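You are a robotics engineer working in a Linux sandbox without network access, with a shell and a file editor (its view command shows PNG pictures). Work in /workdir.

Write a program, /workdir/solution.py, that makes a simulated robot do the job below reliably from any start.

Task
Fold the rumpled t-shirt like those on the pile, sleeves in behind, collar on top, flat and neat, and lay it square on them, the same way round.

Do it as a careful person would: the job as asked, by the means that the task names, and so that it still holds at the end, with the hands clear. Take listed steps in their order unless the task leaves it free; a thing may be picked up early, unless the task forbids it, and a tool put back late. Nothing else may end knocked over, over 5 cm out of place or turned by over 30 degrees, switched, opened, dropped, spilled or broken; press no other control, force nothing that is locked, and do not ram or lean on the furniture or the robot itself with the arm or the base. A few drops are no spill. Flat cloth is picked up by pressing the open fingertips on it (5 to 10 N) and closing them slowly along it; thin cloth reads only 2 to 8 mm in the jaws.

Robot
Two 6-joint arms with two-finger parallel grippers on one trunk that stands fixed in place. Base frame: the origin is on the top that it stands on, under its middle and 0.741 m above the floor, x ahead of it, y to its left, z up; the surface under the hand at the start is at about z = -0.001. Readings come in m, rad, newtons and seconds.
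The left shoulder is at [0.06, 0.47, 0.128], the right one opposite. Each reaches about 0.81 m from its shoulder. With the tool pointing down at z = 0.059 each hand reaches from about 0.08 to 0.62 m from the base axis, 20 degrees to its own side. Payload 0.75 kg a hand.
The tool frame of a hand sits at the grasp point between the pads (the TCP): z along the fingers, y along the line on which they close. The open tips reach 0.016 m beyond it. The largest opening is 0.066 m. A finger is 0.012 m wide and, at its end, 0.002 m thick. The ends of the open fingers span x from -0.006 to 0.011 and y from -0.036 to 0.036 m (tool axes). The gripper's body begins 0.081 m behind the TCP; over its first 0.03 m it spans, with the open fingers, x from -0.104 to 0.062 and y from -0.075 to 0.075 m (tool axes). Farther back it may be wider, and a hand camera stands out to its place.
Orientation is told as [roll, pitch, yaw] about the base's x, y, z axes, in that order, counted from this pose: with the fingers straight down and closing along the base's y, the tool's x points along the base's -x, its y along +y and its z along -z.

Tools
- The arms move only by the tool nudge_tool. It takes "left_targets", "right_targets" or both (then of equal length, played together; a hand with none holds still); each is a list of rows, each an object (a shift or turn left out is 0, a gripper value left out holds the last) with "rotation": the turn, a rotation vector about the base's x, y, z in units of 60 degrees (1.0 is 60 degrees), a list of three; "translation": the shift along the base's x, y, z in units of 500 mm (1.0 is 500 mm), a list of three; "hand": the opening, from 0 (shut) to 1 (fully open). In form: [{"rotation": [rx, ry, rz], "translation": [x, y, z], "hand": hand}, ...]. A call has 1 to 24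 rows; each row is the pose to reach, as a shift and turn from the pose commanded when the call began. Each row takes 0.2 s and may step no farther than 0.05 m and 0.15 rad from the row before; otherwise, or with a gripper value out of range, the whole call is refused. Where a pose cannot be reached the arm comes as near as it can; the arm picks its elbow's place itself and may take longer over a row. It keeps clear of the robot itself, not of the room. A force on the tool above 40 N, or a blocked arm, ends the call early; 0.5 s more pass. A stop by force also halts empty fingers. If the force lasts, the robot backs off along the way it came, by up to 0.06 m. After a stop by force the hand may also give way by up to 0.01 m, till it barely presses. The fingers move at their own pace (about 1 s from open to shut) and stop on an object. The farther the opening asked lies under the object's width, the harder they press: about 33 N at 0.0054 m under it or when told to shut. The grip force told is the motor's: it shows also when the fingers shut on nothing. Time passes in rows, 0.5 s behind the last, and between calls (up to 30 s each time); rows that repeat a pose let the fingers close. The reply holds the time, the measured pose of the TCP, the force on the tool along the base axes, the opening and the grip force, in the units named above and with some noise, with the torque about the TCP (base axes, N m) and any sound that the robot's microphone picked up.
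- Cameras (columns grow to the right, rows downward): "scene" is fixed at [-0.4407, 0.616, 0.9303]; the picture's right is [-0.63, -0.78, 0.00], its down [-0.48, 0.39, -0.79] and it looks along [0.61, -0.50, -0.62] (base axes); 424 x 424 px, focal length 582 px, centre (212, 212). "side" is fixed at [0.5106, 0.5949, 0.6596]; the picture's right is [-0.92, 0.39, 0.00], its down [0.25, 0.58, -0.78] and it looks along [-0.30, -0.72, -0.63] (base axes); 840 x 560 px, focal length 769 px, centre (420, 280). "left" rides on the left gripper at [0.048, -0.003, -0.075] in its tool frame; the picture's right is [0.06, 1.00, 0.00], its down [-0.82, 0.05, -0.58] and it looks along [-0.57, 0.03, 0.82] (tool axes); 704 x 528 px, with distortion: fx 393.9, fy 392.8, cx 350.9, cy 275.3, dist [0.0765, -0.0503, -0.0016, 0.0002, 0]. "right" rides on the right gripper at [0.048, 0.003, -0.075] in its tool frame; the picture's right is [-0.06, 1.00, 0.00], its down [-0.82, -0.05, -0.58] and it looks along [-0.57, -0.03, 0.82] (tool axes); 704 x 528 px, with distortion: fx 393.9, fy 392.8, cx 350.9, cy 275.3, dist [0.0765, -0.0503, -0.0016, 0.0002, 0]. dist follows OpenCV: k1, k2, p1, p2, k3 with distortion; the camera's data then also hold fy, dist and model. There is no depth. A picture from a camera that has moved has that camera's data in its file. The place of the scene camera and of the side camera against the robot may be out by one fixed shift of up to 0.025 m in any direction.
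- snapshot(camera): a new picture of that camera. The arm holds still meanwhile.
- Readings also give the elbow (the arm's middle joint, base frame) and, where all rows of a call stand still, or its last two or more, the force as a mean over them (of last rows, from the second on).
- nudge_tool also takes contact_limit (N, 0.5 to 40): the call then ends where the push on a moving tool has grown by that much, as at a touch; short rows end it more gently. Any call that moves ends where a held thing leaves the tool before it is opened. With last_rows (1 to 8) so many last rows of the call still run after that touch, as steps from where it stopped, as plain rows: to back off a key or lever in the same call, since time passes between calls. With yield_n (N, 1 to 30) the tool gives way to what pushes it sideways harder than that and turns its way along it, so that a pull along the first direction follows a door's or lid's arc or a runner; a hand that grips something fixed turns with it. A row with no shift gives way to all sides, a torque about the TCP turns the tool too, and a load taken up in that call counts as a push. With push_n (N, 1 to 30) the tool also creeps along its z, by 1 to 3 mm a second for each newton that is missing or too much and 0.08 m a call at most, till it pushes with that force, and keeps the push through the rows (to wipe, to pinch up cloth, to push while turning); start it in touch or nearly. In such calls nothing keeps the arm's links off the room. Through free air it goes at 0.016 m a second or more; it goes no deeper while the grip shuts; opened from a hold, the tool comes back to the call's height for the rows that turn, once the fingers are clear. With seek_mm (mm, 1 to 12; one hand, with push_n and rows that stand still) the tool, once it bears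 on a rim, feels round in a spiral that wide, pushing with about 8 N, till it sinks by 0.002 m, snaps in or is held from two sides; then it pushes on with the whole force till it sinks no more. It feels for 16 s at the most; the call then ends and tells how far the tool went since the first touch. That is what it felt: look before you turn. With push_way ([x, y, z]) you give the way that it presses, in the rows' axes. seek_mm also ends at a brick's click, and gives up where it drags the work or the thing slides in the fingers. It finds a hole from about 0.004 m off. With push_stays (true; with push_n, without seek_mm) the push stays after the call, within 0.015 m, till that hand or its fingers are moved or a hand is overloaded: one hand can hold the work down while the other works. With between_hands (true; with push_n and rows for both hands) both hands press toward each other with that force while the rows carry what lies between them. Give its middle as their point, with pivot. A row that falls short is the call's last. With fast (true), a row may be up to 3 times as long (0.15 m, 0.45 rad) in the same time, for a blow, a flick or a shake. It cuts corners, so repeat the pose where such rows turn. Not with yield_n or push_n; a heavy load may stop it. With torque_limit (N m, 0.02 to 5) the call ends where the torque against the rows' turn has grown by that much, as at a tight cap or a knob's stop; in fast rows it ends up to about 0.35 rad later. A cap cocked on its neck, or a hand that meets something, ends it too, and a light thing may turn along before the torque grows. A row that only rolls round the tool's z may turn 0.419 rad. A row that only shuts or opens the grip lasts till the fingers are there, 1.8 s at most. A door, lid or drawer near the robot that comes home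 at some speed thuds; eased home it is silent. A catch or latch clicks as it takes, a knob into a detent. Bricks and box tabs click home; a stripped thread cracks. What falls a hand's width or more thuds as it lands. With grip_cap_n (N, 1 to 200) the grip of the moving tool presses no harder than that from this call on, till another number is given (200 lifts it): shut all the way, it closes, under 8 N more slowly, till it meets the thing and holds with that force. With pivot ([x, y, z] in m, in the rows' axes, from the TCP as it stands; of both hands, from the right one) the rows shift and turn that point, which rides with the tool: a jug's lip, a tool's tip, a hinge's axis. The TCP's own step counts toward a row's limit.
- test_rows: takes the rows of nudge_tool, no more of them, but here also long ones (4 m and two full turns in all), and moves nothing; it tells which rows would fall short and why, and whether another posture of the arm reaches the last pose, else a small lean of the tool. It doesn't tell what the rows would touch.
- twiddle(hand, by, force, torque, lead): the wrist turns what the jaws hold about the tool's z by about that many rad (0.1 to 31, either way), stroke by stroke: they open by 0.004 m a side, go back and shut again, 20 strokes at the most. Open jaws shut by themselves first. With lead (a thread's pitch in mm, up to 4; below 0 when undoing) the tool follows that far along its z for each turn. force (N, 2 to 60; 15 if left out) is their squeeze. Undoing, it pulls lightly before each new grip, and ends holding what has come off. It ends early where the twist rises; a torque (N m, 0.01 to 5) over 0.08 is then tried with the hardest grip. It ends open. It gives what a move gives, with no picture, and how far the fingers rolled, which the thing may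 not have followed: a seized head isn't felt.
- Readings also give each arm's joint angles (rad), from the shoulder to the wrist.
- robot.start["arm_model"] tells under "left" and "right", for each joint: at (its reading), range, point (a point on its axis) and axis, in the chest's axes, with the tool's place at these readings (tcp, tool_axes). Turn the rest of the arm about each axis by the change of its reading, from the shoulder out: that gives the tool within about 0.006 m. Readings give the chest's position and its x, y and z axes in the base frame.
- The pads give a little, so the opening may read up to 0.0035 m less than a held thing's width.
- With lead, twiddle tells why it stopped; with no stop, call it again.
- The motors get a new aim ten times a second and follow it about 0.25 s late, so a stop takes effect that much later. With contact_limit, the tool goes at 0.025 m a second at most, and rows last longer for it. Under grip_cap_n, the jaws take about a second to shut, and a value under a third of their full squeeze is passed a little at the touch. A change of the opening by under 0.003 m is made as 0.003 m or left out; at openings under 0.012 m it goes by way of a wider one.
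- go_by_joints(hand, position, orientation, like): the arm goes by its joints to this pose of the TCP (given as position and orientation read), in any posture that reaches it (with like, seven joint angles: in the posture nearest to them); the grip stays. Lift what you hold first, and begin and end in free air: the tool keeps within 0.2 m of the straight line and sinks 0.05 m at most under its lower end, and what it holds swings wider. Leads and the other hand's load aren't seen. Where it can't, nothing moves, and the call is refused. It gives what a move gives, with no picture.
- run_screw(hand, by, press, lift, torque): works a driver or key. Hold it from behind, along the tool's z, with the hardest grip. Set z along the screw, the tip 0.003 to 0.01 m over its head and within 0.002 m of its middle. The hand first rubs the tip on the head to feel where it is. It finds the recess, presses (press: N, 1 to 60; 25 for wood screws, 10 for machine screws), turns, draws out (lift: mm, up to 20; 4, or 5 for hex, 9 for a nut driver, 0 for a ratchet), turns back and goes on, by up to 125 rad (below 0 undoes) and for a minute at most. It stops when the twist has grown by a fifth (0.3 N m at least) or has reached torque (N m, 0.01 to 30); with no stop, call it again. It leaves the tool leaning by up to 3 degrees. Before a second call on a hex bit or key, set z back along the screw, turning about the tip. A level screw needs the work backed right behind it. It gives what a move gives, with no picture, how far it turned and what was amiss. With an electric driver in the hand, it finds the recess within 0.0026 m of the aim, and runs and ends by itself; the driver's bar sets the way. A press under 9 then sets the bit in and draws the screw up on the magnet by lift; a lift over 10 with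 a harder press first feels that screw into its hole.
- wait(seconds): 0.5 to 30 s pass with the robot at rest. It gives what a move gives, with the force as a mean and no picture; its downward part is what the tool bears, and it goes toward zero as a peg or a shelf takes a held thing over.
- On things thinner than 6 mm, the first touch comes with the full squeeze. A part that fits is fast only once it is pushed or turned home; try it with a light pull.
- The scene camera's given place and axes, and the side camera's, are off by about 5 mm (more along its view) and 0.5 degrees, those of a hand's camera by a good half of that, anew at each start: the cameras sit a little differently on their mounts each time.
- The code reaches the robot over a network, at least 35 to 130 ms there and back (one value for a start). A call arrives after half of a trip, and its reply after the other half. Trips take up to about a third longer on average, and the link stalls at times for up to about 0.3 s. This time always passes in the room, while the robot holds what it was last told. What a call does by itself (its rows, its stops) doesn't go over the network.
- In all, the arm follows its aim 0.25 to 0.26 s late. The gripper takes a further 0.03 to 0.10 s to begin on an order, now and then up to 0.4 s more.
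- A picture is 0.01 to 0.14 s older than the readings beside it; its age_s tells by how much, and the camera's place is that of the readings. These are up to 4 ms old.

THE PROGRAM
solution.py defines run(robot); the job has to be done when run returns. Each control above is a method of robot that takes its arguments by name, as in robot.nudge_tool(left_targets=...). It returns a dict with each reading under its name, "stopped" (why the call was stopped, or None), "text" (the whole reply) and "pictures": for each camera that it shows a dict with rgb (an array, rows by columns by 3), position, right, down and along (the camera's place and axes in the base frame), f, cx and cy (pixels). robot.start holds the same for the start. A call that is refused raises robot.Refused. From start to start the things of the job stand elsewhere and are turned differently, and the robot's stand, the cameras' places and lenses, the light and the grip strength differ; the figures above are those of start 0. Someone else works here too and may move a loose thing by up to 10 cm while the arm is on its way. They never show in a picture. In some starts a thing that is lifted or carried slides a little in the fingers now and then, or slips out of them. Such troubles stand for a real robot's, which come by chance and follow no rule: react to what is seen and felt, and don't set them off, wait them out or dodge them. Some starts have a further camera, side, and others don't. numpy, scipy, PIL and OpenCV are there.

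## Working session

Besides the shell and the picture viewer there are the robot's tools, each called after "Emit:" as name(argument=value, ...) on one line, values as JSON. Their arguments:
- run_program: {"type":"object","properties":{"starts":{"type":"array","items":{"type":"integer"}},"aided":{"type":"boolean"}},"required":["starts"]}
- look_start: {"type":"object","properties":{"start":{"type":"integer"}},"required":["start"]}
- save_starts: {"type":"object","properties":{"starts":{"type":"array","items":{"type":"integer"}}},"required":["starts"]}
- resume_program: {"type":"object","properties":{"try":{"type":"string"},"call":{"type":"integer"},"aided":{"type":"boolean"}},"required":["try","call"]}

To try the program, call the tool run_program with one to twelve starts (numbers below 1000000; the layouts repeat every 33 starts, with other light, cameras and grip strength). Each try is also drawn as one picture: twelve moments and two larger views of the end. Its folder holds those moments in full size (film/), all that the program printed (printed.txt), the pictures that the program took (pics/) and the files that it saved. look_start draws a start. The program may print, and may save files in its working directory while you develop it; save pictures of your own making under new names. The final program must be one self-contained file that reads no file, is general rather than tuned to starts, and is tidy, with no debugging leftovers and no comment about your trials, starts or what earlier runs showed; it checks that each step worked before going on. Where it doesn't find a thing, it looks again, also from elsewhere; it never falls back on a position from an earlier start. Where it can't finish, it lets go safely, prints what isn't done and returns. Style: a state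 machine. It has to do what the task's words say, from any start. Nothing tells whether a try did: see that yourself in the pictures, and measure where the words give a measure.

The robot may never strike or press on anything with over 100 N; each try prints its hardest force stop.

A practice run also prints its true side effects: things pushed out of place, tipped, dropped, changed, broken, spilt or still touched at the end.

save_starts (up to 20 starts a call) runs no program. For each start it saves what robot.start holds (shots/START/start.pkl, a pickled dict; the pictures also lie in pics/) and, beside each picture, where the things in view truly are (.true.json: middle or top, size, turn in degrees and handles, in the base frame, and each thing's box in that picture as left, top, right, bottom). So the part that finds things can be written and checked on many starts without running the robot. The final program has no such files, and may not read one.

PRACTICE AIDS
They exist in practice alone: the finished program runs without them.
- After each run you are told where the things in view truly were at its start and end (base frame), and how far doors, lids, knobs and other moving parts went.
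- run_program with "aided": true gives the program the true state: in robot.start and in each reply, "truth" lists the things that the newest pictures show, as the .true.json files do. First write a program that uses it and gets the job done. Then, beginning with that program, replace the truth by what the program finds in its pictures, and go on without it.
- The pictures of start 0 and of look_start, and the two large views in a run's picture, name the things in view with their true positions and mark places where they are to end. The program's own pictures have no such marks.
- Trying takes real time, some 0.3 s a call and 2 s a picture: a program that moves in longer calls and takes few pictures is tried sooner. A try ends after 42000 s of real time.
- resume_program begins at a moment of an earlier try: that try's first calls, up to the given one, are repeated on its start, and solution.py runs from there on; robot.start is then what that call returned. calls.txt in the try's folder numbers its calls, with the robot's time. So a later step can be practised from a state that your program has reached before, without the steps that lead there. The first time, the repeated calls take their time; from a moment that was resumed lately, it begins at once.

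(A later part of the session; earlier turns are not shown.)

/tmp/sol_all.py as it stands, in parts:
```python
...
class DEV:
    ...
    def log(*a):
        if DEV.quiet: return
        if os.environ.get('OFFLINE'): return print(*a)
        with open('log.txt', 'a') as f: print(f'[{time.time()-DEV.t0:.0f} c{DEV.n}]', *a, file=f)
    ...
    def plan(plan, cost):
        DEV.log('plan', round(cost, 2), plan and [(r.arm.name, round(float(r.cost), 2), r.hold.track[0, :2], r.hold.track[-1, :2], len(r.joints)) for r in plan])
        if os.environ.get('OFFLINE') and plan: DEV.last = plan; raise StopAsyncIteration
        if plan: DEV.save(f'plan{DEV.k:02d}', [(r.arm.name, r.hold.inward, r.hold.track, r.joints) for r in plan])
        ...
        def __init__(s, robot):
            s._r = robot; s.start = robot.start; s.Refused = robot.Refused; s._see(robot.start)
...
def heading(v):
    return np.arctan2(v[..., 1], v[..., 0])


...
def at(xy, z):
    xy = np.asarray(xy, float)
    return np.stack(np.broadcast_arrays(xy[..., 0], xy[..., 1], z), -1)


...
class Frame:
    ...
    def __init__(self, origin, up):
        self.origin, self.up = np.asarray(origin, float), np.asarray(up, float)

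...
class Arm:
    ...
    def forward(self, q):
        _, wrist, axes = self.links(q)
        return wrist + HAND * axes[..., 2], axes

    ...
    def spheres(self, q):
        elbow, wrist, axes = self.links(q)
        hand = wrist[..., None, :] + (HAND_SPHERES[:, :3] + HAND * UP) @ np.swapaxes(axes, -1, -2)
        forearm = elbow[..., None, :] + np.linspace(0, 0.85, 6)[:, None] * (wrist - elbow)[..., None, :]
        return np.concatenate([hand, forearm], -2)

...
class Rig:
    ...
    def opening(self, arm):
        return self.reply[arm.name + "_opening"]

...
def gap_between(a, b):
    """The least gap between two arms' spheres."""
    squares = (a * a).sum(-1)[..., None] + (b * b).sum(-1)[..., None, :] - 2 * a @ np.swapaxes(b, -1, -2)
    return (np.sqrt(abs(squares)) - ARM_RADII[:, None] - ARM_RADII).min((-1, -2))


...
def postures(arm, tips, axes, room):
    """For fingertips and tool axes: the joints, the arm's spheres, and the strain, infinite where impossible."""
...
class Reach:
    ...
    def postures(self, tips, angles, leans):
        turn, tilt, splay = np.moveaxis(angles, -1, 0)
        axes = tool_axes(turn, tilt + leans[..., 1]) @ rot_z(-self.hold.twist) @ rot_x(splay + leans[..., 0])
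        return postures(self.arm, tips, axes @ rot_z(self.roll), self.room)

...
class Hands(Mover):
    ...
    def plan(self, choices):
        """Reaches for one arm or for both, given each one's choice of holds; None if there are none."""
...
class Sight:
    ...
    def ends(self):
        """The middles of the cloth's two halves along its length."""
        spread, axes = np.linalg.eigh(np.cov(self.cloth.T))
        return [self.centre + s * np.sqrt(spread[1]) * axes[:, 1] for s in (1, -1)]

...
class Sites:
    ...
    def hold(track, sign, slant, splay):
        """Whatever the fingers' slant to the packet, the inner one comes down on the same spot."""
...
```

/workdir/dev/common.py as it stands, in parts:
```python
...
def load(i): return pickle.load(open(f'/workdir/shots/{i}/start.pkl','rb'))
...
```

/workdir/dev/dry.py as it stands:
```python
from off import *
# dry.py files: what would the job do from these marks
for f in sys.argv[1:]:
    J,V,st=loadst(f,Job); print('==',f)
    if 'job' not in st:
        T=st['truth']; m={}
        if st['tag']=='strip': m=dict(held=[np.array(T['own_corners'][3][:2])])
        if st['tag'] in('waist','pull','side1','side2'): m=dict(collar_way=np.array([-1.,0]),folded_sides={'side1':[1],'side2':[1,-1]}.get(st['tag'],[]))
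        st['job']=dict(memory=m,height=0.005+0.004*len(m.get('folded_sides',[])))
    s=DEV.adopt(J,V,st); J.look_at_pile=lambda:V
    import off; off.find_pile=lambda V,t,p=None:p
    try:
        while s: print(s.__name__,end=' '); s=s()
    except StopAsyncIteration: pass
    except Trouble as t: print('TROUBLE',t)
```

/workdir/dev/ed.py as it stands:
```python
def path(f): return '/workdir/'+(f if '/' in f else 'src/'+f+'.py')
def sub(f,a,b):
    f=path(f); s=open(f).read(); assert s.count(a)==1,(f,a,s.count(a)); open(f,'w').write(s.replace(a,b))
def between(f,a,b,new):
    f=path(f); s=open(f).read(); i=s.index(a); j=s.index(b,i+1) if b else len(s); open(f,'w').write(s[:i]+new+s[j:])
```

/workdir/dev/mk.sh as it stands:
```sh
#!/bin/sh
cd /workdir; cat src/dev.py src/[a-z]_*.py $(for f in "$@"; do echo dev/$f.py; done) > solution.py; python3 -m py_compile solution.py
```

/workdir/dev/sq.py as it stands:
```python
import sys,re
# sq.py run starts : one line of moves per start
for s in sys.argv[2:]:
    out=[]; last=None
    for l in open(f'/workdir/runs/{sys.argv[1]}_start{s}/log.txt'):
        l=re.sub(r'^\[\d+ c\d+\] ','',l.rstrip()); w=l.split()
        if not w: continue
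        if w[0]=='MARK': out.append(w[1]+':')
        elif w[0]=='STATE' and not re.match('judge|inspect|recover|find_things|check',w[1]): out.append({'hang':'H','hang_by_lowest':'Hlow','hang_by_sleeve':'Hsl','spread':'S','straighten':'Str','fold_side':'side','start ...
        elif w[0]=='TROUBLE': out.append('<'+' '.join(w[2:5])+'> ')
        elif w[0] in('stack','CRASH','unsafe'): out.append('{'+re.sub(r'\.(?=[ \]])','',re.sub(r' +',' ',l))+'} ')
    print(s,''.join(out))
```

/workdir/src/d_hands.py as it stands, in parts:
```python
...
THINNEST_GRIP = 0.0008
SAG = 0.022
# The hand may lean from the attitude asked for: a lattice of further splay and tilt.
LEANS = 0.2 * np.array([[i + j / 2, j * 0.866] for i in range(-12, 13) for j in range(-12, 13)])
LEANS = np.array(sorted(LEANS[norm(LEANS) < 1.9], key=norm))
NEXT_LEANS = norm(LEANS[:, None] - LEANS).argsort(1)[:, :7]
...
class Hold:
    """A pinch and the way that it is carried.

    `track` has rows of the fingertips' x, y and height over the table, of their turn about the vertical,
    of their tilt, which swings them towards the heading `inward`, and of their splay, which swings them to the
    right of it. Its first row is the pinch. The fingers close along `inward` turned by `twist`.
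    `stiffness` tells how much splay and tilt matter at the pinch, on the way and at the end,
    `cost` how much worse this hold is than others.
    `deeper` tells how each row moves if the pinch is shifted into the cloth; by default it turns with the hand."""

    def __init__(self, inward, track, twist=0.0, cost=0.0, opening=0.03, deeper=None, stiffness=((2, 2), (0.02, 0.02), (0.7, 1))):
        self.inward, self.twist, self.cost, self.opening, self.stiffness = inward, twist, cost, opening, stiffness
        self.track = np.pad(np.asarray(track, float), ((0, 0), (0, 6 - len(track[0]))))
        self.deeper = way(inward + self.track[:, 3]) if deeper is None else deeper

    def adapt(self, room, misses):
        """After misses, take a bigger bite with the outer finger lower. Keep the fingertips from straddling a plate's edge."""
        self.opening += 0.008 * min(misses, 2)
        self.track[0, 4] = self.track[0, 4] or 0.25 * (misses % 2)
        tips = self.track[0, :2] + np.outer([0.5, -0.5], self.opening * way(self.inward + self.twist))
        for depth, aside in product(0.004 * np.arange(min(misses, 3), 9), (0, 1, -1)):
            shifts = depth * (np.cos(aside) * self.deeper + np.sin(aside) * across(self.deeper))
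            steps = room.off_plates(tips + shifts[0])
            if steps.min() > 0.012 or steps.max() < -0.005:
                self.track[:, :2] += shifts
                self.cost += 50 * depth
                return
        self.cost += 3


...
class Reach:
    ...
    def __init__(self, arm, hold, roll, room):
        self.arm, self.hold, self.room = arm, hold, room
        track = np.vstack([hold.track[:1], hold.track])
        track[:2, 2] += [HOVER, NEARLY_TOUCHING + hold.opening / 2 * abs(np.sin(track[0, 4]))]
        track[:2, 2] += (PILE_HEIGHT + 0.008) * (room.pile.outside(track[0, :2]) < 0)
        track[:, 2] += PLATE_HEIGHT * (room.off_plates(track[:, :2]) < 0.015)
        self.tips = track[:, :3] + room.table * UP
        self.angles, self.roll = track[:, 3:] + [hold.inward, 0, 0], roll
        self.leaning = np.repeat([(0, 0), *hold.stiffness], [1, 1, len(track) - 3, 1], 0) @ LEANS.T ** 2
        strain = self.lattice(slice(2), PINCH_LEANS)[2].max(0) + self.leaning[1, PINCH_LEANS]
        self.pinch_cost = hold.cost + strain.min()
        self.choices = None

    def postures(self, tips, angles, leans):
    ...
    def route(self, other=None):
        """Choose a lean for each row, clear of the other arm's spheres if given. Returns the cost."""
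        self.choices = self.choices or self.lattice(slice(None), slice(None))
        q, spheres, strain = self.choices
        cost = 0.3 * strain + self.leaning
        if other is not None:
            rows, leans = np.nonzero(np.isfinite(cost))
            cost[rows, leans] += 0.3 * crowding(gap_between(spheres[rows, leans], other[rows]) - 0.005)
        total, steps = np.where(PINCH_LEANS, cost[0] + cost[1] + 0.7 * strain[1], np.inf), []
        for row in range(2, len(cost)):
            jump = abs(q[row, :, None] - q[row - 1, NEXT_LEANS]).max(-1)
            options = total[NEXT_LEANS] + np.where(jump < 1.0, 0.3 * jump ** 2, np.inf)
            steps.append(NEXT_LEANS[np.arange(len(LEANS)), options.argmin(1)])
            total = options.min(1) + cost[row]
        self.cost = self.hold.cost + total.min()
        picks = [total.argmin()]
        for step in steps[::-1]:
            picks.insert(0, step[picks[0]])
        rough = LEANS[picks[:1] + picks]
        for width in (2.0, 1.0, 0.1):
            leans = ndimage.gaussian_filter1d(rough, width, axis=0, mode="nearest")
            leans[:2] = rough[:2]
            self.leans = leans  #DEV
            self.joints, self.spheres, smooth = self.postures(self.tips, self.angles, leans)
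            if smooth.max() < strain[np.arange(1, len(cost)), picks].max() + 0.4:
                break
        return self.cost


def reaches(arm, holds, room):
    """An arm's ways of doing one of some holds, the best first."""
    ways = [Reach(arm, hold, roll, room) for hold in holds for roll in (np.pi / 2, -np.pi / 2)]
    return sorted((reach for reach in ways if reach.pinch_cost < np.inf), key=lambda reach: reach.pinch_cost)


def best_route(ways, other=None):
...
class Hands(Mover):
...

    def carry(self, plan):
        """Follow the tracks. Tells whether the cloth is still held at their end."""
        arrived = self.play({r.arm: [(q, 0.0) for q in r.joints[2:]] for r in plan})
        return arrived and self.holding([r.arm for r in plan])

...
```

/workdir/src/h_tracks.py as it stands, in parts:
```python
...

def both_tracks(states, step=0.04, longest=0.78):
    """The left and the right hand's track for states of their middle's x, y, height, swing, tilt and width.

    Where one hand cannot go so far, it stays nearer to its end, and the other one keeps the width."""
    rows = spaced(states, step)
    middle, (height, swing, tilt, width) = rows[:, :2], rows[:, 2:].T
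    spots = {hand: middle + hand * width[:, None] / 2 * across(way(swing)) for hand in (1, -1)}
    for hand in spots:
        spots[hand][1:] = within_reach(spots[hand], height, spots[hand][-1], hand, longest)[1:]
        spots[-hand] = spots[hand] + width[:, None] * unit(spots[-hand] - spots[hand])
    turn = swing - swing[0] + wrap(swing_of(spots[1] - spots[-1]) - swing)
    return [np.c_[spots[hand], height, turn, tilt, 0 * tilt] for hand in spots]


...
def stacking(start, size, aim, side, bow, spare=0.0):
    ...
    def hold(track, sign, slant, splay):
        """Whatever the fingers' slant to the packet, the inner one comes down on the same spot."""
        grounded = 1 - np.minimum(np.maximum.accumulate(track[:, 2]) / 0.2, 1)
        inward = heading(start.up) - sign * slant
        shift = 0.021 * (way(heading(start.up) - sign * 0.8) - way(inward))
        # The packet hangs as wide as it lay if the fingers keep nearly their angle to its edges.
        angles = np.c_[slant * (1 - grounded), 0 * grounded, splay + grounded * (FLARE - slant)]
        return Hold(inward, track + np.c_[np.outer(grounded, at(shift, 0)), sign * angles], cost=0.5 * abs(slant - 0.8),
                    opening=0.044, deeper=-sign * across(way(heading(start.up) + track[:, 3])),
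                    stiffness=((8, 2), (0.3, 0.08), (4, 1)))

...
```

```bash
cd /workdir/dev; cat > /tmp/e1.py <<'EOF'
from ed import *
sub('d_hands','''SAG = 0.022
''','''SAG = 0.022
# The length of cloth that a pinch takes in, for each unit of its thickness in the jaws.
BITE_DEPTH = 4
''')
sub('d_hands','''by default it turns with the hand."""
''','''by default it turns with the hand.
    `trail` is the way in which the cloth leaves the hand in each row, if two hands are to hold it level."""
''')
between('d_hands','    def __init__(self, inward, track, twist=0.0','        self.track = np.pad','''    def __init__(self, inward, track, twist=0.0, cost=0.0, opening=0.03, deeper=None, trail=None,
                 stiffness=((2, 2), (0.02, 0.02), (0.7, 1))):
        self.inward, self.twist, self.cost, self.opening = inward, twist, cost, opening
        self.trail, self.stiffness = trail, stiffness
''')
sub('d_hands','''            leans = ndimage.gaussian_filter1d(rough, width, axis=0, mode="nearest")
            leans[:2] = rough[:2]
            self.leans = leans  #DEV
            self.joints, self.spheres, smooth = self.postures(self.tips, self.angles, leans)
''','''            self.leans = ndimage.gaussian_filter1d(rough, width, axis=0, mode="nearest")
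            self.leans[:2] = rough[:2]
            self.joints, self.spheres, smooth = self.postures(self.tips, self.angles, self.leans)
''')
sub('d_hands','''        self.choices = None
''','''        self.choices = self.cost = self.leans = self.joints = self.spheres = None
''')
sub('d_hands','''        return self.cost

''','''        return self.cost

    def shift(self, shifts):
        """Move the rows from the pinch on, each as far as it stays in reach."""
        for share in (0.25, 0.5, 0.75, 1):
            joints, _, strain = self.postures(self.tips[1:] + share * shifts, self.angles[1:], self.leans[1:])
            self.joints[1:][np.isfinite(strain)] = joints[np.isfinite(strain)]

''')
sub('d_hands','''    def carry(self, plan):
        """Follow the tracks. Tells whether the cloth is still held at their end."""
''','''    def level(self, plan):
        """Let the hand that has the cloth deeper in its jaws give way along the cloth, and the other one draw back."""
        depths = [BITE_DEPTH * min(self.opening(r.arm), 0.008)
                  + 0.014 * (r.arm.forward(r.joints[1:])[1][..., 2] * r.hold.trail).sum(1) for r in plan]
        DEV.log('level', np.round(1e3 * (depths[0] - depths[1])[[-12, -6, -1]]))  #DEV
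        for reach, depth in zip(plan, depths - np.mean(depths, 0)):
            reach.shift(depth[:, None] * reach.hold.trail)

    def carry(self, plan):
        """Follow the tracks. Tells whether the cloth is still held at their end."""
        if plan[0].hold.trail is not None:
            self.level(plan)
''')
sub('h_tracks','''        inward = heading(start.up) - sign * slant
''','''        landed = np.interp(np.maximum.accumulate(track[::-1, 2])[::-1], [low, top], [1, 0])
        inward = heading(start.up) - sign * slant
''')
sub('h_tracks','''                    stiffness=((8, 2), (0.3, 0.08), (4, 1)))''','''                    trail=at(np.outer(np.sqrt(1 - (1 - landed) ** 2), goal.up), grounded + landed - 1),
                    stiffness=((8, 2), (0.3, 0.08), (4, 1)))''')
EOF
PYTHONPATH=. python3 /tmp/e1.py; cat > t64.py <<'EOF'
exec(open('t57.py').read()+'''
    J.reply=dict(J.reply,left_opening=0.007,right_opening=0.002); q0=[r.joints.copy() for r in DEV.last]; J.level(DEV.last)
    for r,q in zip(DEV.last,q0): print(r.arm.name,np.round(1e3*(r.arm.forward(r.joints)[0]-r.arm.forward(q)[0])[[1,4,12,-12,-8,-4,-1]]).astype(int).tolist(),abs(np.diff(q,axis=0)).max().round(2),abs(np.diff(r.joints,axis=0)).max().round(2))
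    print(gap_between(*[r.spheres for r in DEV.last]).min(),gap_between(*[r.arm.spheres(r.joints) for r in DEV.last]).min())
''')
EOF
timeout 300 python3 t64.py 088_92:13 088_95:08 088_78:07; grep -h MARK ../runs/088_start{92,95,78,45}/log.txt | grep -B1 end | grep inspect
```

```text
088_92:13 7s ax0.04 [  9. -83.]  | l c9.8 sl0.8 sp1.25 [ 0 0 0 0 -2 3 3 -2 -2 0] t[-16 -7  0] | r c1.7 sl0.4 sp0.55 [ 0 0 0 0 0 0 0 0 -1 -4] t[0 1 1]
right [[0, 0, 0], [0, 0, 4], [0, 0, 6], [0, 0, 4], [-4, 2, 6], [-8, 4, 3], [-8, 4, 0]] 0.39 0.39
left [[0, 0, 0], [0, 0, -4], [0, 0, -6], [0, 0, 0], [1, -1, -2], [8, -4, -3], [8, -4, 0]] 0.53 0.53
0.023787533283233644 0.023787642630828984
088_95:08 3s ax-0.01 [  0. -84.]  | l c1.9 sl0.8 sp0.90 [0 0 0 1 2 0 0 0 0 0] t[-10  1  6] | r c0.8 sl0.4 sp0.90 [ 0 0 0 -1 -2 -2 -2 -1 0 0] t[-3 0 0]
right [[0, 0, 0], [0, 0, 5], [0, 0, 10], [0, 0, 8], [-6, 4, 7], [-8, 4, 4], [-6, 4, 0]] 0.42 0.42
left [[0, 0, 0], [0, 0, -5], [0, 0, -10], [0, 0, -8], [6, -4, -7], [8, -4, -3], [6, -4, 0]] 0.2 0.2
0.042765063583850856 0.04276508567080701
088_78:07 6s ax-0.01 [ -0. -85.]  | l c2.0 sl0.8 sp1.25 [ 0 0 -2 0 0 0 0 0 -1 -3] t[0 2 8] | r c13.3 sl0.8 sp0.55 [ 6 0 0 2 1 -2 -2 1 3 1] t[-17 -5  2]
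left [[0, 0, 0], [0, 0, -4], [0, 0, -6], [0, 0, -13], [-4, -3, -5], [-6, -4, -3], [-6, -4, 0]] 0.51 0.54
right [[0, 0, 0], [0, 0, 4], [0, 0, 6], [0, 0, 13], [4, 3, 5], [6, 4, 3], [6, 4, 0]] 0.4 0.39
0.05118124687671661 0.05125769880787807
[3701 c336] MARK 13 inspect t 619.0
[2118 c216] MARK 8 inspect t 393.4
[2862 c201] MARK 7 inspect t 384.4
[2627 c198] MARK 7 inspect t 360.8
```

```bash
cd /workdir/dev; ./mk.sh; timeout 200 python3 dry.py ../runs/088_start79/st0{1,2,3,4,5}.pkl 2>&1 | grep -c plan
```

```text
5
```

Emit:
run_program(starts=[125,158,191,128,161,111,118,126,130,100,112,123], aided=true)

```text
start 125: the program ran to its end; ended at 513 s after 260 calls; force stops 0; side effects: none; picture: runs/089_start125/film.png
truly, at the start (base frame, m): red t-shirt middle [0.206, -0.056, 0.021], its own corners (two of the hem, then the upper outer ends) [[0.158, -0.083, 0.003], [0.21, -0.049, 0.001], [0.244, -0.115, 0.001], [0.154, 0.056, 0.001]], the middle of its top edge [0.25, -0.017, 0.002], 22% lying open; folded red t-shirt middle [0.261, -0.314, 0.031], turned -117.0 degrees; folded red t-shirt middle [0.269, -0.311, 0.01], turned -120.0 degrees
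truly, at the end (base frame, m): red t-shirt middle [0.258, -0.298, 0.057], its own corners (two of the hem, then the upper outer ends) [[0.345, -0.295, 0.043], [0.318, -0.36, 0.055], [0.239, -0.332, 0.044], [0.31, -0.311, 0.046]], the middle of its top edge [0.354, -0.361, 0.046], 28% lying open; folded red t-shirt middle [0.261, -0.314, 0.031], turned -117.0 degrees; folded red t-shirt middle [0.269, -0.311, 0.01], turned -120.0 degrees

start 158: the program ran to its end; ended at 511 s after 261 calls; force stops 0; side effects: none; picture: runs/089_start158/film.png
truly, at the start (base frame, m): red t-shirt middle [0.206, -0.056, 0.012], its own corners (two of the hem, then the upper outer ends) [[0.158, -0.083, -0.007], [0.21, -0.05, -0.008], [0.244, -0.115, -0.008], [0.154, 0.056, -0.008]], the middle of its top edge [0.25, -0.017, -0.008], 22% lying open; folded red t-shirt middle [0.261, -0.314, 0.022], turned -117.0 degrees; folded red t-shirt middle [0.269, -0.311, 0.001], turned -120.0 degrees
truly, at the end (base frame, m): red t-shirt middle [0.268, -0.299, 0.044], its own corners (two of the hem, then the upper outer ends) [[0.36, -0.278, 0.043], [0.318, -0.377, 0.045], [0.241, -0.331, 0.039], [0.326, -0.291, 0.033]], the middle of its top edge [0.377, -0.365, 0.021], 29% lying open; folded red t-shirt middle [0.261, -0.314, 0.022], turned -117.0 degrees; folded red t-shirt middle [0.269, -0.311, 0.001], turned -120.0 degrees

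start 191: the program ran to its end; ended at 502 s after 258 calls; force stops 0; side effects: none; picture: runs/089_start191/film.png
truly, at the start (base frame, m): red t-shirt middle [0.206, -0.056, 0.018], its own corners (two of the hem, then the upper outer ends) [[0.158, -0.083, -0.001], [0.21, -0.049, -0.002], [0.244, -0.115, -0.003], [0.154, 0.056, -0.002]], the middle of its top edge [0.25, -0.017, -0.002], 22% lying open; folded red t-shirt middle [0.261, -0.314, 0.027], turned -117.0 degrees; folded red t-shirt middle [0.269, -0.311, 0.006], turned -120.0 degrees
truly, at the end (base frame, m): red t-shirt middle [0.268, -0.291, 0.053], its own corners (two of the hem, then the upper outer ends) [[0.363, -0.269, 0.05], [0.326, -0.343, 0.053], [0.234, -0.359, 0.039], [0.297, -0.293, 0.038]], the middle of its top edge [0.381, -0.347, 0.027], 27% lying open; folded red t-shirt middle [0.261, -0.314, 0.027], turned -117.0 degrees; folded red t-shirt middle [0.269, -0.311, 0.006], turned -120.0 degrees

start 128: the program ran to its end; ended at 688 s after 379 calls; force stops 0; side effects: none; picture: runs/089_start128/film.png
truly, at the start (base frame, m): red t-shirt middle [0.089, -0.139, 0.017], its own corners (two of the hem, then the upper outer ends) [[0.144, -0.133, -0.002], [0.083, -0.143, -0.003], [0.077, -0.07, -0.004], [0.095, -0.262, -0.003]], the middle of its top edge [0.035, -0.158, -0.003], 22% lying open; folded red t-shirt middle [0.186, 0.196, 0.026], turned 61.0 degrees; folded red t-shirt middle [0.177, 0.194, 0.005], turned 59.0 degrees
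truly, at the end (base frame, m): red t-shirt middle [0.018, -0.199, 0.01], its own corners (two of the hem, then the upper outer ends) [[0.007, -0.138, -0.003], [0.238, -0.113, 0.006], [0.14, -0.11, -0.001], [-0.209, -0.332, 0.004]], the middle of its top edge [-0.013, -0.203, -0.003], 44% lying open; folded red t-shirt middle [0.186, 0.196, 0.026], turned 62.0 degrees; folded red t-shirt middle [0.177, 0.194, 0.005], turned 59.0 degrees
Not done: the t-shirt does not lie neatly folded on the pile.

start 161: the program ran to its end; ended at 628 s after 342 calls; force stops 0; side effects: none; picture: runs/089_start161/film.png
truly, at the start (base frame, m): red t-shirt middle [0.158, 0.103, 0.019], its own corners (two of the hem, then the upper outer ends) [[0.103, 0.097, 0.0], [0.164, 0.107, -0.001], [0.17, 0.034, -0.002], [0.152, 0.226, -0.001]], the middle of its top edge [0.213, 0.122, -0.001], 22% lying open; folded red t-shirt middle [0.061, -0.232, 0.028], turned -118.0 degrees; folded red t-shirt middle [0.071, -0.23, 0.007], turned -121.0 degrees
truly, at the end (base frame, m): red t-shirt middle [0.052, -0.222, 0.053], its own corners (two of the hem, then the upper outer ends) [[0.133, -0.219, 0.053], [0.119, -0.259, 0.045], [0.027, -0.26, 0.041], [0.102, -0.234, 0.04]], the middle of its top edge [0.16, -0.29, 0.041], 28% lying open; folded red t-shirt middle [0.061, -0.232, 0.028], turned -118.0 degrees; folded red t-shirt middle [0.071, -0.23, 0.007], turned -121.0 degrees

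start 111: the program ran to its end; ended at 749 s after 396 calls; force stops 0; side effects: none; picture: runs/089_start111/film.png
truly, at the start (base frame, m): red t-shirt middle [0.073, 0.207, 0.016], its own corners (two of the hem, then the upper outer ends) [[0.02, 0.192, -0.003], [0.078, 0.212, -0.004], [0.096, 0.14, -0.005], [0.048, 0.327, -0.004]], the middle of its top edge [0.124, 0.234, -0.004], 22% lying open; folded red t-shirt middle [0.246, -0.15, 0.025], turned -59.0 degrees; folded red t-shirt middle [0.252, -0.139, 0.004], turned -61.0 degrees
truly, at the end (base frame, m): red t-shirt middle [0.237, -0.156, 0.051], its own corners (two of the hem, then the upper outer ends) [[0.285, -0.091, 0.037], [0.339, -0.16, 0.049], [0.227, -0.187, 0.045], [0.25, -0.142, 0.037]], the middle of its top edge [0.35, -0.101, 0.038], 30% lying open; folded red t-shirt middle [0.246, -0.15, 0.025], turned -59.0 degrees; folded red t-shirt middle [0.252, -0.139, 0.004], turned -61.0 degrees

start 118: the program ran to its end; ended at 443 s after 228 calls; force stops 0; side effects: team shirt is still touched; picture: runs/089_start118/film.png
truly, at the start (base frame, m): red t-shirt middle [0.109, -0.125, 0.012], its own corners (two of the hem, then the upper outer ends) [[0.16, -0.101, -0.007], [0.105, -0.131, -0.008], [0.077, -0.063, -0.009], [0.154, -0.24, -0.008]], the middle of its top edge [0.064, -0.16, -0.008], 22% lying open
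truly, at the end (base frame, m): red t-shirt middle [0.073, 0.255, 0.045], its own corners (two of the hem, then the upper outer ends) [[0.015, 0.161, 0.033], [-0.013, 0.3, 0.043], [0.057, 0.272, 0.033], [0.076, 0.223, 0.033]], the middle of its top edge [-0.049, 0.225, 0.034], 30% lying open; folded red t-shirt middle [0.045, 0.231, 0.021], turned 119.0 degrees; folded red t-shirt middle [0.039, 0.216, 0.0], turned 116.0 degrees

start 126: the program ran to its end; ended at 535 s after 313 calls; force stops 0; side effects: none; picture: runs/089_start126/film.png
truly, at the start (base frame, m): red t-shirt middle [0.204, 0.09, 0.014], its own corners (two of the hem, then the upper outer ends) [[0.152, 0.071, -0.004], [0.208, 0.096, -0.006], [0.232, 0.026, -0.006], [0.167, 0.208, -0.006]], the middle of its top edge [0.252, 0.122, -0.006], 22% lying open; folded red t-shirt middle [0.201, -0.237, 0.024], turned -112.0 degrees; folded red t-shirt middle [0.211, -0.242, 0.003], turned -114.0 degrees
truly, at the end (base frame, m): red t-shirt middle [0.196, -0.233, 0.048], its own corners (two of the hem, then the upper outer ends) [[0.293, -0.222, 0.036], [0.249, -0.311, 0.052], [0.178, -0.319, 0.035], [0.251, -0.221, 0.039]], the middle of its top edge [0.307, -0.294, 0.033], 30% lying open; folded red t-shirt middle [0.201, -0.237, 0.024], turned -112.0 degrees; folded red t-shirt middle [0.211, -0.242, 0.003], turned -114.0 degrees

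start 130: the program ran to its end; ended at 404 s after 224 calls; force stops 0; side effects: none; picture: runs/089_start130/film.png
truly, at the start (base frame, m): red t-shirt middle [0.184, -0.171, 0.019], its own corners (two of the hem, then the upper outer ends) [[0.24, -0.166, 0.0], [0.179, -0.176, -0.001], [0.174, -0.102, -0.002], [0.188, -0.294, -0.001]], the middle of its top edge [0.129, -0.189, -0.001], 22% lying open; cleaner bottle middle [0.494, 0.831, 0.044], turned 83.0 degrees; suede brush middle [0.419, 0.87, 0.014], turned 173.0 degrees
truly, at the end (base frame, m): red t-shirt middle [0.333, 0.049, 0.055], its own corners (two of the hem, then the upper outer ends) [[0.242, 0.007, 0.043], [0.263, 0.095, 0.047], [0.344, 0.086, 0.04], [0.316, 0.057, 0.04]], the middle of its top edge [0.215, 0.061, 0.041], 28% lying open; folded red t-shirt middle [0.316, 0.055, 0.028], turned 84.0 degrees; folded red t-shirt middle [0.306, 0.053, 0.007], turned 82.0 degrees

start 100: the program ran to its end; ended at 552 s after 299 calls; force stops 0; side effects: none; picture: runs/089_start100/film.png
truly, at the start (base frame, m): red t-shirt middle [0.187, 0.11, 0.02], its own corners (two of the hem, then the upper outer ends) [[0.157, 0.064, 0.001], [0.187, 0.117, 0.0], [0.248, 0.076, -0.001], [0.088, 0.184, -0.001]], the middle of its top edge [0.207, 0.164, 0.0], 22% lying open; folded red t-shirt middle [0.301, -0.235, 0.029], turned -109.0 degrees; folded red t-shirt middle [0.309, -0.229, 0.008], turned -111.0 degrees
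truly, at the end (base frame, m): red t-shirt middle [0.283, -0.237, 0.055], its own corners (two of the hem, then the upper outer ends) [[0.378, -0.21, 0.053], [0.344, -0.31, 0.05], [0.286, -0.244, 0.043], [0.344, -0.161, 0.047]], the middle of its top edge [0.398, -0.29, 0.041], 29% lying open; folded red t-shirt middle [0.301, -0.235, 0.029], turned -109.0 degrees; folded red t-shirt middle [0.309, -0.229, 0.008], turned -111.0 degrees

start 112: the program ran to its end; ended at 507 s after 290 calls; force stops 0; side effects: none; picture: runs/089_start112/film.png
truly, at the start (base frame, m): red t-shirt middle [0.165, -0.119, 0.012], its own corners (two of the hem, then the upper outer ends) [[0.22, -0.125, -0.007], [0.158, -0.122, -0.008], [0.168, -0.049, -0.009], [0.143, -0.24, -0.008]], the middle of its top edge [0.107, -0.125, -0.008], 22% lying open
truly, at the end (base frame, m): red t-shirt middle [0.146, 0.166, 0.046], its own corners (two of the hem, then the upper outer ends) [[0.072, 0.1, 0.046], [0.087, 0.157, 0.042], [0.153, 0.193, 0.033], [0.103, 0.179, 0.052]], the middle of its top edge [0.022, 0.146, 0.033], 27% lying open; folded red t-shirt middle [0.133, 0.171, 0.022], turned 99.0 degrees; folded red t-shirt middle [0.122, 0.161, 0.0], turned 97.0 degrees

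start 123: the program ran to its end; ended at 485 s after 255 calls; force stops 0; side effects: none; picture: runs/089_start123/film.png
truly, at the start (base frame, m): red t-shirt middle [0.182, 0.011, 0.016], its own corners (two of the hem, then the upper outer ends) [[0.133, -0.015, -0.003], [0.186, 0.017, -0.004], [0.217, -0.049, -0.005], [0.133, 0.124, -0.004]], the middle of its top edge [0.226, 0.048, -0.004], 22% lying open; folded red t-shirt middle [0.257, -0.228, 0.025], turned -89.0 degrees; folded red t-shirt middle [0.269, -0.221, 0.004], turned -91.0 degrees
truly, at the end (base frame, m): red t-shirt middle [0.242, -0.23, 0.05], its own corners (two of the hem, then the upper outer ends) [[0.316, -0.189, 0.048], [0.33, -0.278, 0.039], [0.251, -0.245, 0.044], [0.279, -0.167, 0.037]], the middle of its top edge [0.37, -0.226, 0.039], 30% lying open; folded red t-shirt middle [0.257, -0.228, 0.025], turned -89.0 degrees; folded red t-shirt middle [0.269, -0.221, 0.004], turned -91.0 degrees
```

```bash
cd /workdir/dev; S="125 158 191 128 161 111 118 126 130 100 112 123"; python3 sq.py 089 $S; for s in $S; do echo -n "$s:"; grep -B1 "] level" ../runs/089_start$s/log.txt | cut -d']' -f2- | tr '\n' ' '; echo; done; M=$(for s in $S; do [ $s != 128 ] && ls ../runs/089_start$s/st*.pkl | tail -1; done); cat ob.py; python3 ob.py 6 $M && python3 -c "
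import cv2; i=cv2.imread('/workdir/pics/m.png'); cv2.imwrite('/workdir/pics/m.png',cv2.resize(i,None,fx=.7,fy=.7,interpolation=cv2.INTER_AREA))" && echo ok
```

```text
125 1:H 2:S 3:Str 4:halve 5:tug 6:side 7:side 8:stack 9:{stack 28 [-6 -4] [ 19 -12] [201 209] -7 [7 2 5] 0.75} 
158 1:H 2:S 3:Str 4:halve 5:tug 6:side 7:side 8:stack 9:{stack 20 [-10 -9] [18 6] [196 223] 12 [6 3 5] 0.72} 
191 1:H 2:S 3:Str 4:halve 5:tug 6:side 7:side 8:stack 9:{stack 28 [-9 -9] [21 1] [200 220] 28 [7 3 5] 1.12} 
128 1:H 2:S <pinch caught no> 3:S 4:Str 5:halve 6:tug 7:relay 8:tug 9:tug 10:tug 11:tug side 12:OVER H 13:Hlow 14:S 15:Hsl 
161 1:H 2:S 3:Hsl 4:S 5:Str 6:halve 7:relay 8:tug 9:tug 10:side 11:side 12:stack 13:{stack 28 [-2 1] [3 5] [189 233] -9 [5 5 7] 0.46} 
111 1:H 2:S 3:Str 4:Str 5:Hsl 6:S 7:S 8:S 9:halve 10:tug 11:tug 12:side 13:side 14:stack 15:{stack 32 [7 1] [9 8] [204 236] -10 [2 3 3] 0.65} 
118 1:H 2:S 3:halve 4:tug 5:side 6:side 7:stack 8:{stack 28 [22 37] [ 3 -16] [214 245] -49 [ 4 7 17] 1.98} 
126 1:H 2:S 3:Hsl 4:S 5:halve 6:tug 7:tug 8:tug 9:side 10:side 11:stack 12:{stack 20 [7 0] [8 9] [204 236] -15 [4 3 7] 0.62} 
130 1:H 2:S 3:halve 4:tug 5:side 6:side 7:stack 8:{stack 36 [-2 2] [ 11 -11] [195 218] 1 [ 4 2 10] 0.65} 
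100 1:H 2:S 3:Str 4:halve 5:relay 6:tug 7:tug 8:side 9:side 10:stack 11:{stack 28 [8 3] [-6 -1] [189 225] -19 [4 2 8] 0.77} 
112 1:H 2:S 3:halve 4:relay 5:tug 6:tug 7:tug 8:side 9:side 10:stack 11:{stack 32 [-7 2] [-1 -2] [181 226] -5 [4 9 5] 0.62} 
123 1:H 2:S 3:Str 4:halve 5:tug 6:side 7:side 8:stack 9:{stack 20 [15 2] [8 1] [210 230] -1 [2 6 4] 0.91} 
125: pinch 0 [0.0043, 0.0034]  level [-10.   3.   7.] 
158: pinch 0 [0.0025, 0.007]  level [ -5. -14. -15.] 
191: pinch 0 [0.0039, 0.0055]  level [ 7. -3. -4.] 
128:
161: pinch 0 [0.0048, 0.0048]  level [ 4. -3.  5.] 
111: pinch 0 [0.0046, 0.0038]  level [-4. -2.  2.] 
118: pinch 0 [0.006, 0.0083]  level [-13.  -6.   3.] 
126: pinch 0 [0.0036, 0.0068]  level [ -5. -11. -10.] 
130: pinch 0 [0.0056, 0.0056]  level [-2. -1. -0.] 
100: pinch 0 [0.0056, 0.0049]  level [11.  6.  3.] 
112: pinch 0 [0.0055, 0.0036]  level [2. 6. 7.] 
123: pinch 0 [0.0029, 0.0059]  level [ -7. -10. -13.] 
from off import *
# ob.py cols marks : most oblique hand-camera view of the pile, cropped
ims=[]
for f in sys.argv[2:]:
    E,V,st=loadst(f); P=E.room.pile
    for v in (V[0],V[2]):
        c=v.project(at(P.centre,P.top+0.02)[None]); c=np.array(c).ravel(); s=1.15
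        ims.append(label(cv2.warpAffine(v.picture['rgb'],np.array([[s,0,190-s*c[0]],[0,s,190-s*c[1]]]),(380,380),flags=cv2.INTER_CUBIC),f.split('runs/')[1]))
tile(ims,int(sys.argv[1]))
ok
```

View /workdir/pics/m.png

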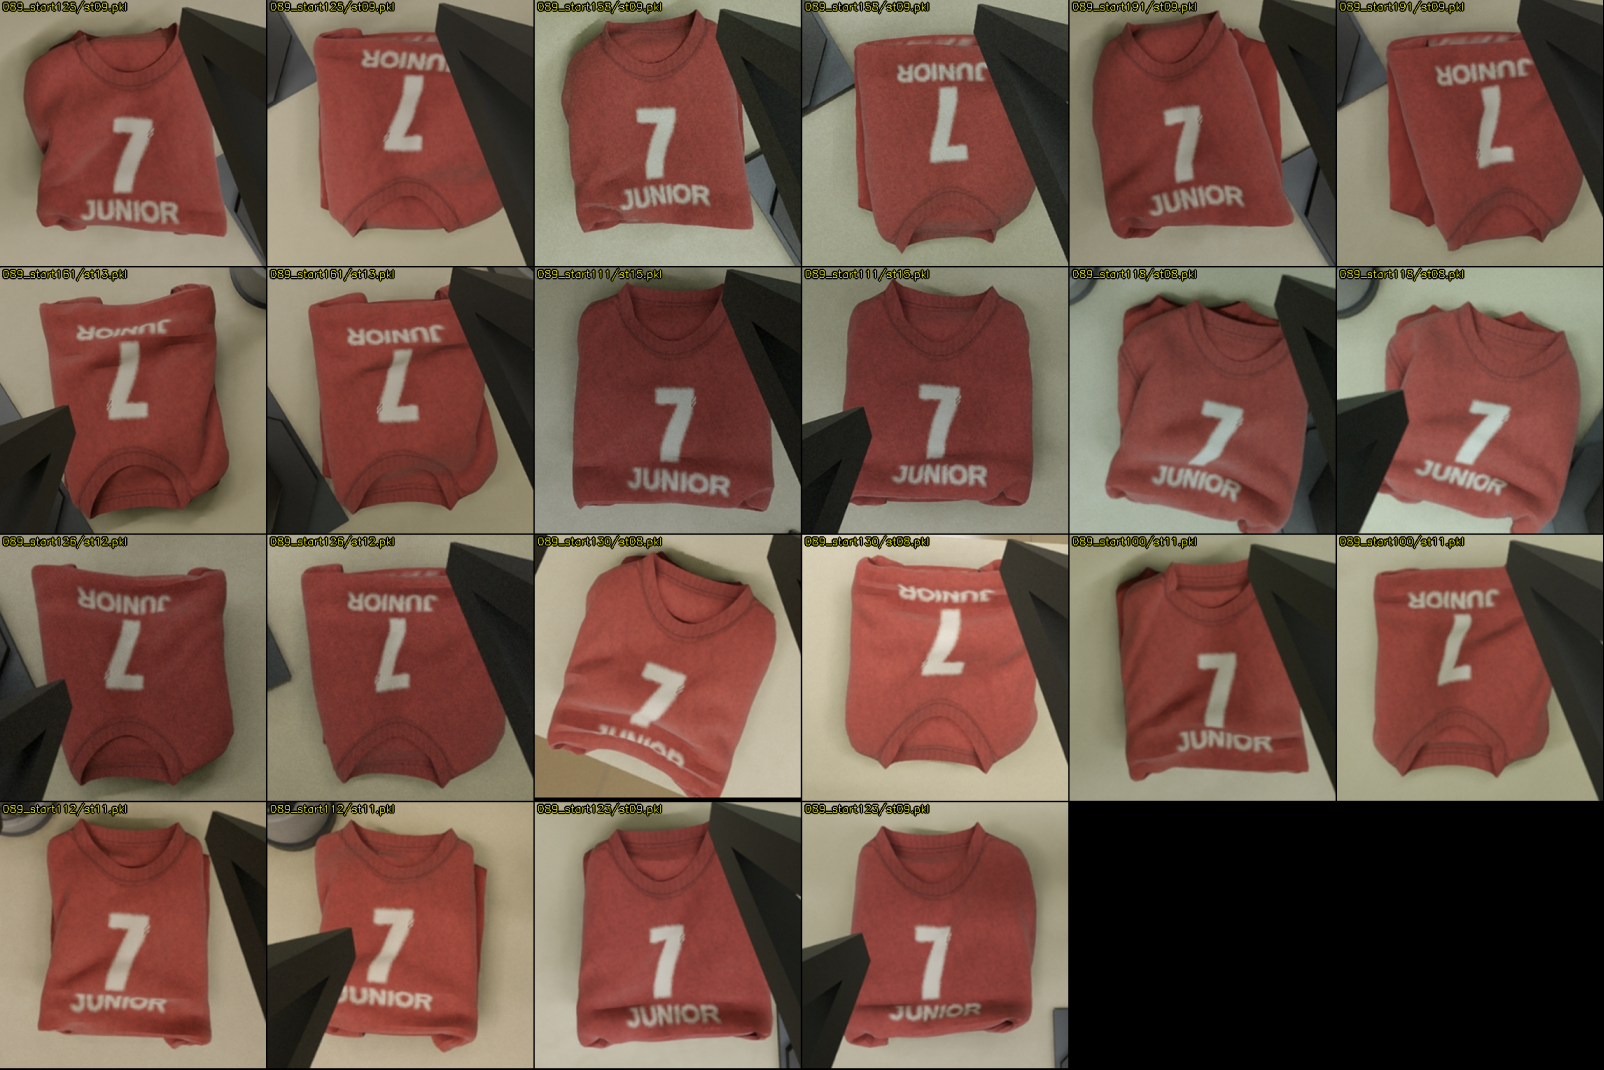

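```bash
cd /workdir/dev; S="125 158 161 111 126 130 100 112 123"; M=$(for s in $S; do ls ../runs/089_start$s/st*.pkl | tail -1; done); python3 - $M <<'EOF'
import pickle,sys
for f in sys.argv[1:]:
    st=pickle.load(open(f,'rb')); t=st['truth']; print(f[-12:],{k:v for k,v in t.items() if k not in('own_corners','neck','box','name','centre')} if f==sys.argv[1] else (t.get('size'),round(t.get('top_z',0)-st['room']['table'],3)))
EOF
python3 hm.py 6 $M && echo ok
```

```text
125/st09.pkl {'corners': [[0.128, -0.334, 0.071], [0.338, -0.414, 0.045], [0.379, -0.25, 0.046], [0.228, -0.179, 0.053]], 'top_z': 0.089, 'lies_open': 0.28}
158/st09.pkl (None, np.float64(0.083))
161/st13.pkl (None, np.float64(0.079))
111/st15.pkl (None, np.float64(0.082))
126/st12.pkl (None, np.float64(0.079))
130/st08.pkl (None, np.float64(0.09))
100/st11.pkl (None, np.float64(0.091))
112/st11.pkl (None, np.float64(0.078))
123/st09.pkl (None, np.float64(0.095))
ok
```

View /workdir/pics/m.png

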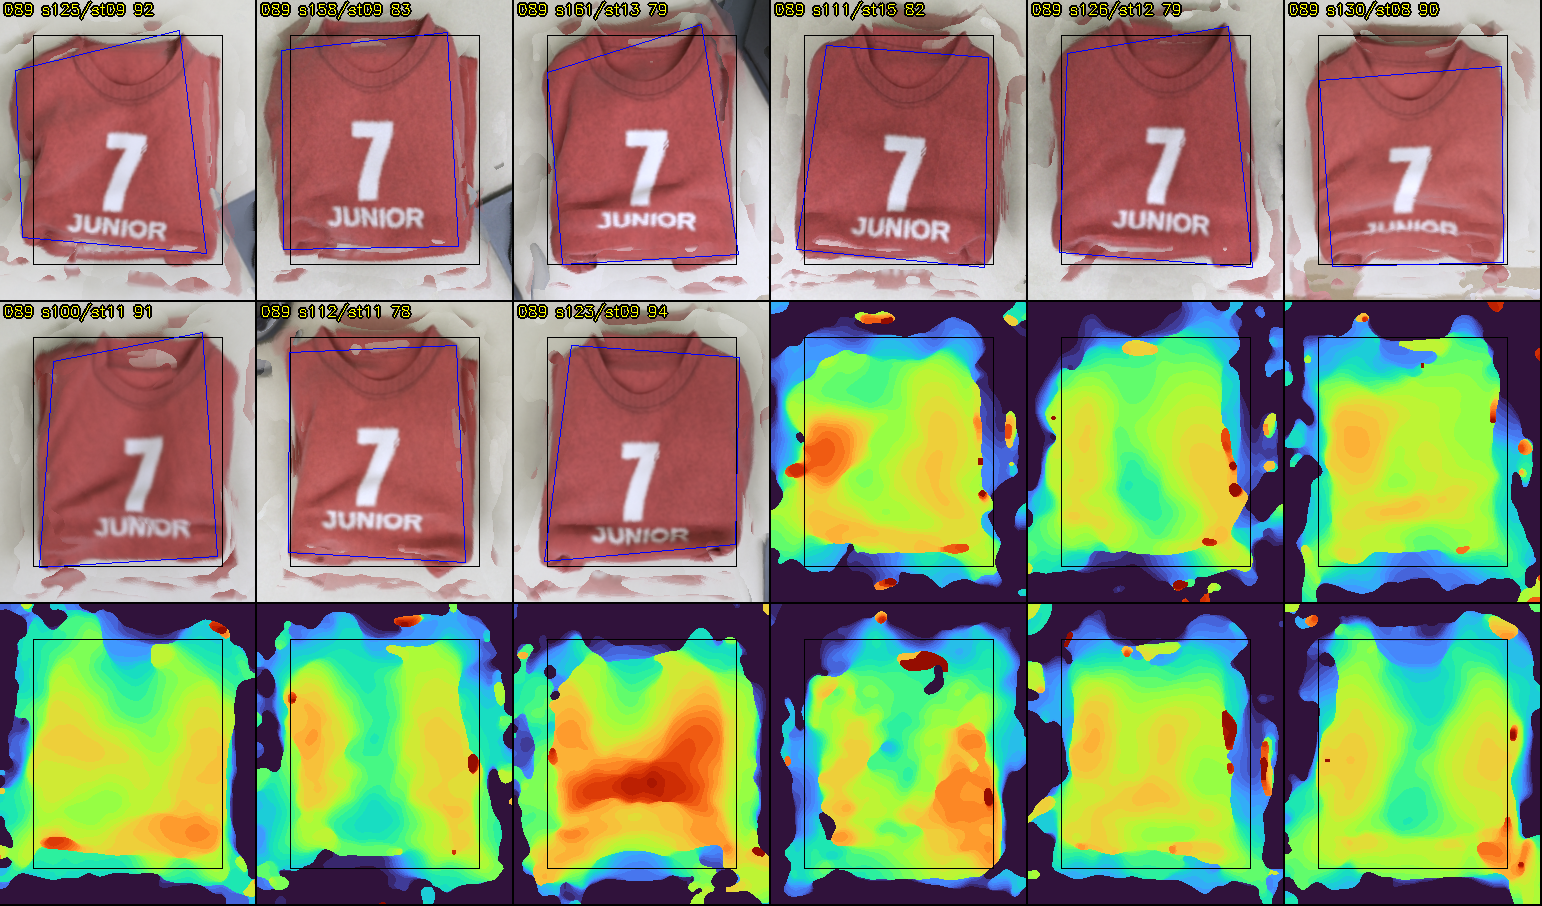

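```bash
cd /workdir/dev; cat hm.py; python3 - <<'EOF'
import pickle,json,glob
D=pickle.load(open('/tmp/ends.pkl','rb'))
print(' '.join('%s=%d'%(k.replace(' ','_'),1e3*(d['truth']['top_z']-d['pile']['top'])) for k,d in D.items() if k[:3] in('080','082','087','088')))
f=glob.glob('/workdir/shots/0/pics/*scene.true.json')[0]; print([t for t in json.load(open(f)) if 'folded' in t['name']])
EOF
```

```text
from off import *
# hm.py cols files : height maps by plane sweep, in the pile's frame (or packet's)
def sweep(V,g,zs,win=5):
    best=[];cols=[]
    for z in zs:
        ims=[];ws=[];cs=[]
        for v in V:
            rgb,free=v.from_above(g,z); a=np.log(rgb.astype('f4').sum(2)+20); a=cv2.GaussianBlur(a,(0,0),0.8)-cv2.GaussianBlur(a,(0,0),4)
            a/=np.sqrt(cv2.GaussianBlur(a*a,(0,0),4))+0.004; ims.append(a); ws.append(grow(free,-6).astype('f4')); cs.append(rgb/v.table_colour())
        ims=np.array(ims);ws=np.array(ws);n=ws.sum(0);s=(ims*ws).sum(0);q=(ims*ims*ws).sum(0)
        best.append(cv2.GaussianBlur(s*s-q,(0,0),win)/(cv2.GaussianBlur(n*(n-1),(0,0),win)+0.5)); cols.append((np.array(cs)*ws[...,None]).sum(0)/(n[...,None]+1e-6))
    B=ndimage.gaussian_filter1d(np.array(best),1,axis=0); B=B+np.array([cv2.GaussianBlur(b,(0,0),12) for b in B])
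    k=cv2.medianBlur(B.argmax(0).astype('u1'),9); return zs[k],np.take_along_axis(np.array(cols),k[None,...,None].astype(int),0)[0]
class RG(Grid):
    def __init__(s,c,up,half,step): Grid.__init__(s,(-half,-half*0.85),(half,half*0.85),step); s.f=Frame(c,up)
    def points(s): p=Grid.points(s); return s.f(p[...,1],p[...,0])
    def px(s,p): u,v=s.f.local(np.array(p[:2])); return px(s,(v,u))
if __name__=='__main__':
  A=[];B=[]
  for f in sys.argv[2:]:
    E,V,st=loadst(f); P=E.room.pile; g=RG(P.centre,P.up,0.15,0.001); z0=0.03
    if st['tag']!='end':
        F=Folded(Sight(V,E.room,0.012),st['job']['memory']['collar_way']); g=RG(F.frame(0,0.11),F.frame.up,0.15,0.001); z0=0
    H,C=sweep(V,g,E.room.table+np.arange(0,z0+0.07,0.002))
    im=np.clip(C*220,0,255).astype('u1').copy(); h=cv2.applyColorMap(np.clip((H-E.room.table-z0)/0.07*255,0,255).astype('u1'),cv2.COLORMAP_TURBO)[...,::-1].copy()
    for i in (im,h):
        cv2.rectangle(i,px(g,(0.1145,0.0945)),px(g,(-0.1145,-0.0945)),(0,0,0))
    if st['truth']: cv2.polylines(im,[np.array([g.px(p) for p in st['truth']['corners']])],True,(0,0,255))
    A.append(label(im,f.split('runs/')[-1].replace('_start',' s')[:-4]+' %d'%(st['truth']['top_z']*1e3-E.room.table*1e3 if st['truth'] else 0)));B.append(h)
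  tile(A+B*(sys.argv[1][0]!="+"),int(sys.argv[1]))
080_34:10=44 080_34:11=44 080_50:09=46 080_51:09=40 080_52:09=41 080_52:10=42 080_54:09=53 080_56:08=42 080_59:11=50 080_61:09=38 080_63:08=38 080_65:08=37 080_76:12=43 082_36:08=42 082_37:08=46 082_39:08=43 082_41:12=36 082_42:10=40 082_44:08=47 082_45:08=55 082_47:08=42 082_48:09=39 082_49:08=39 082_55:10=43 082_73:20=44 087_101:08=51 087_101:27=50 087_106:09=46 087_109:12=42 087_109:13=41 087_109:25=46 087_57:11=48 087_57:12=47 087_58:24=41 087_60:09=45 087_60:29=43 087_64:08=45 087_78:09=37 087_79:08=38 087_79:22=42 087_85:08=44 087_85:24=43 087_85:26=46 087_92:10=49 087_92:23=53 087_92:32=48 087_95:11=45 087_95:20=37 087_95:29=45 088_106:09=45 088_109:12=41 088_37:08=37 088_45:08=38 088_53:08=45 088_60:10=38 088_64:11=41 088_78:08=41 088_79:08=41 088_85:09=49 088_92:14=46 088_95:09=42Traceback (most recent call last):
  File "<stdin>", line 4, in <module>
TypeError: string indices must be integers, not 'str'
```

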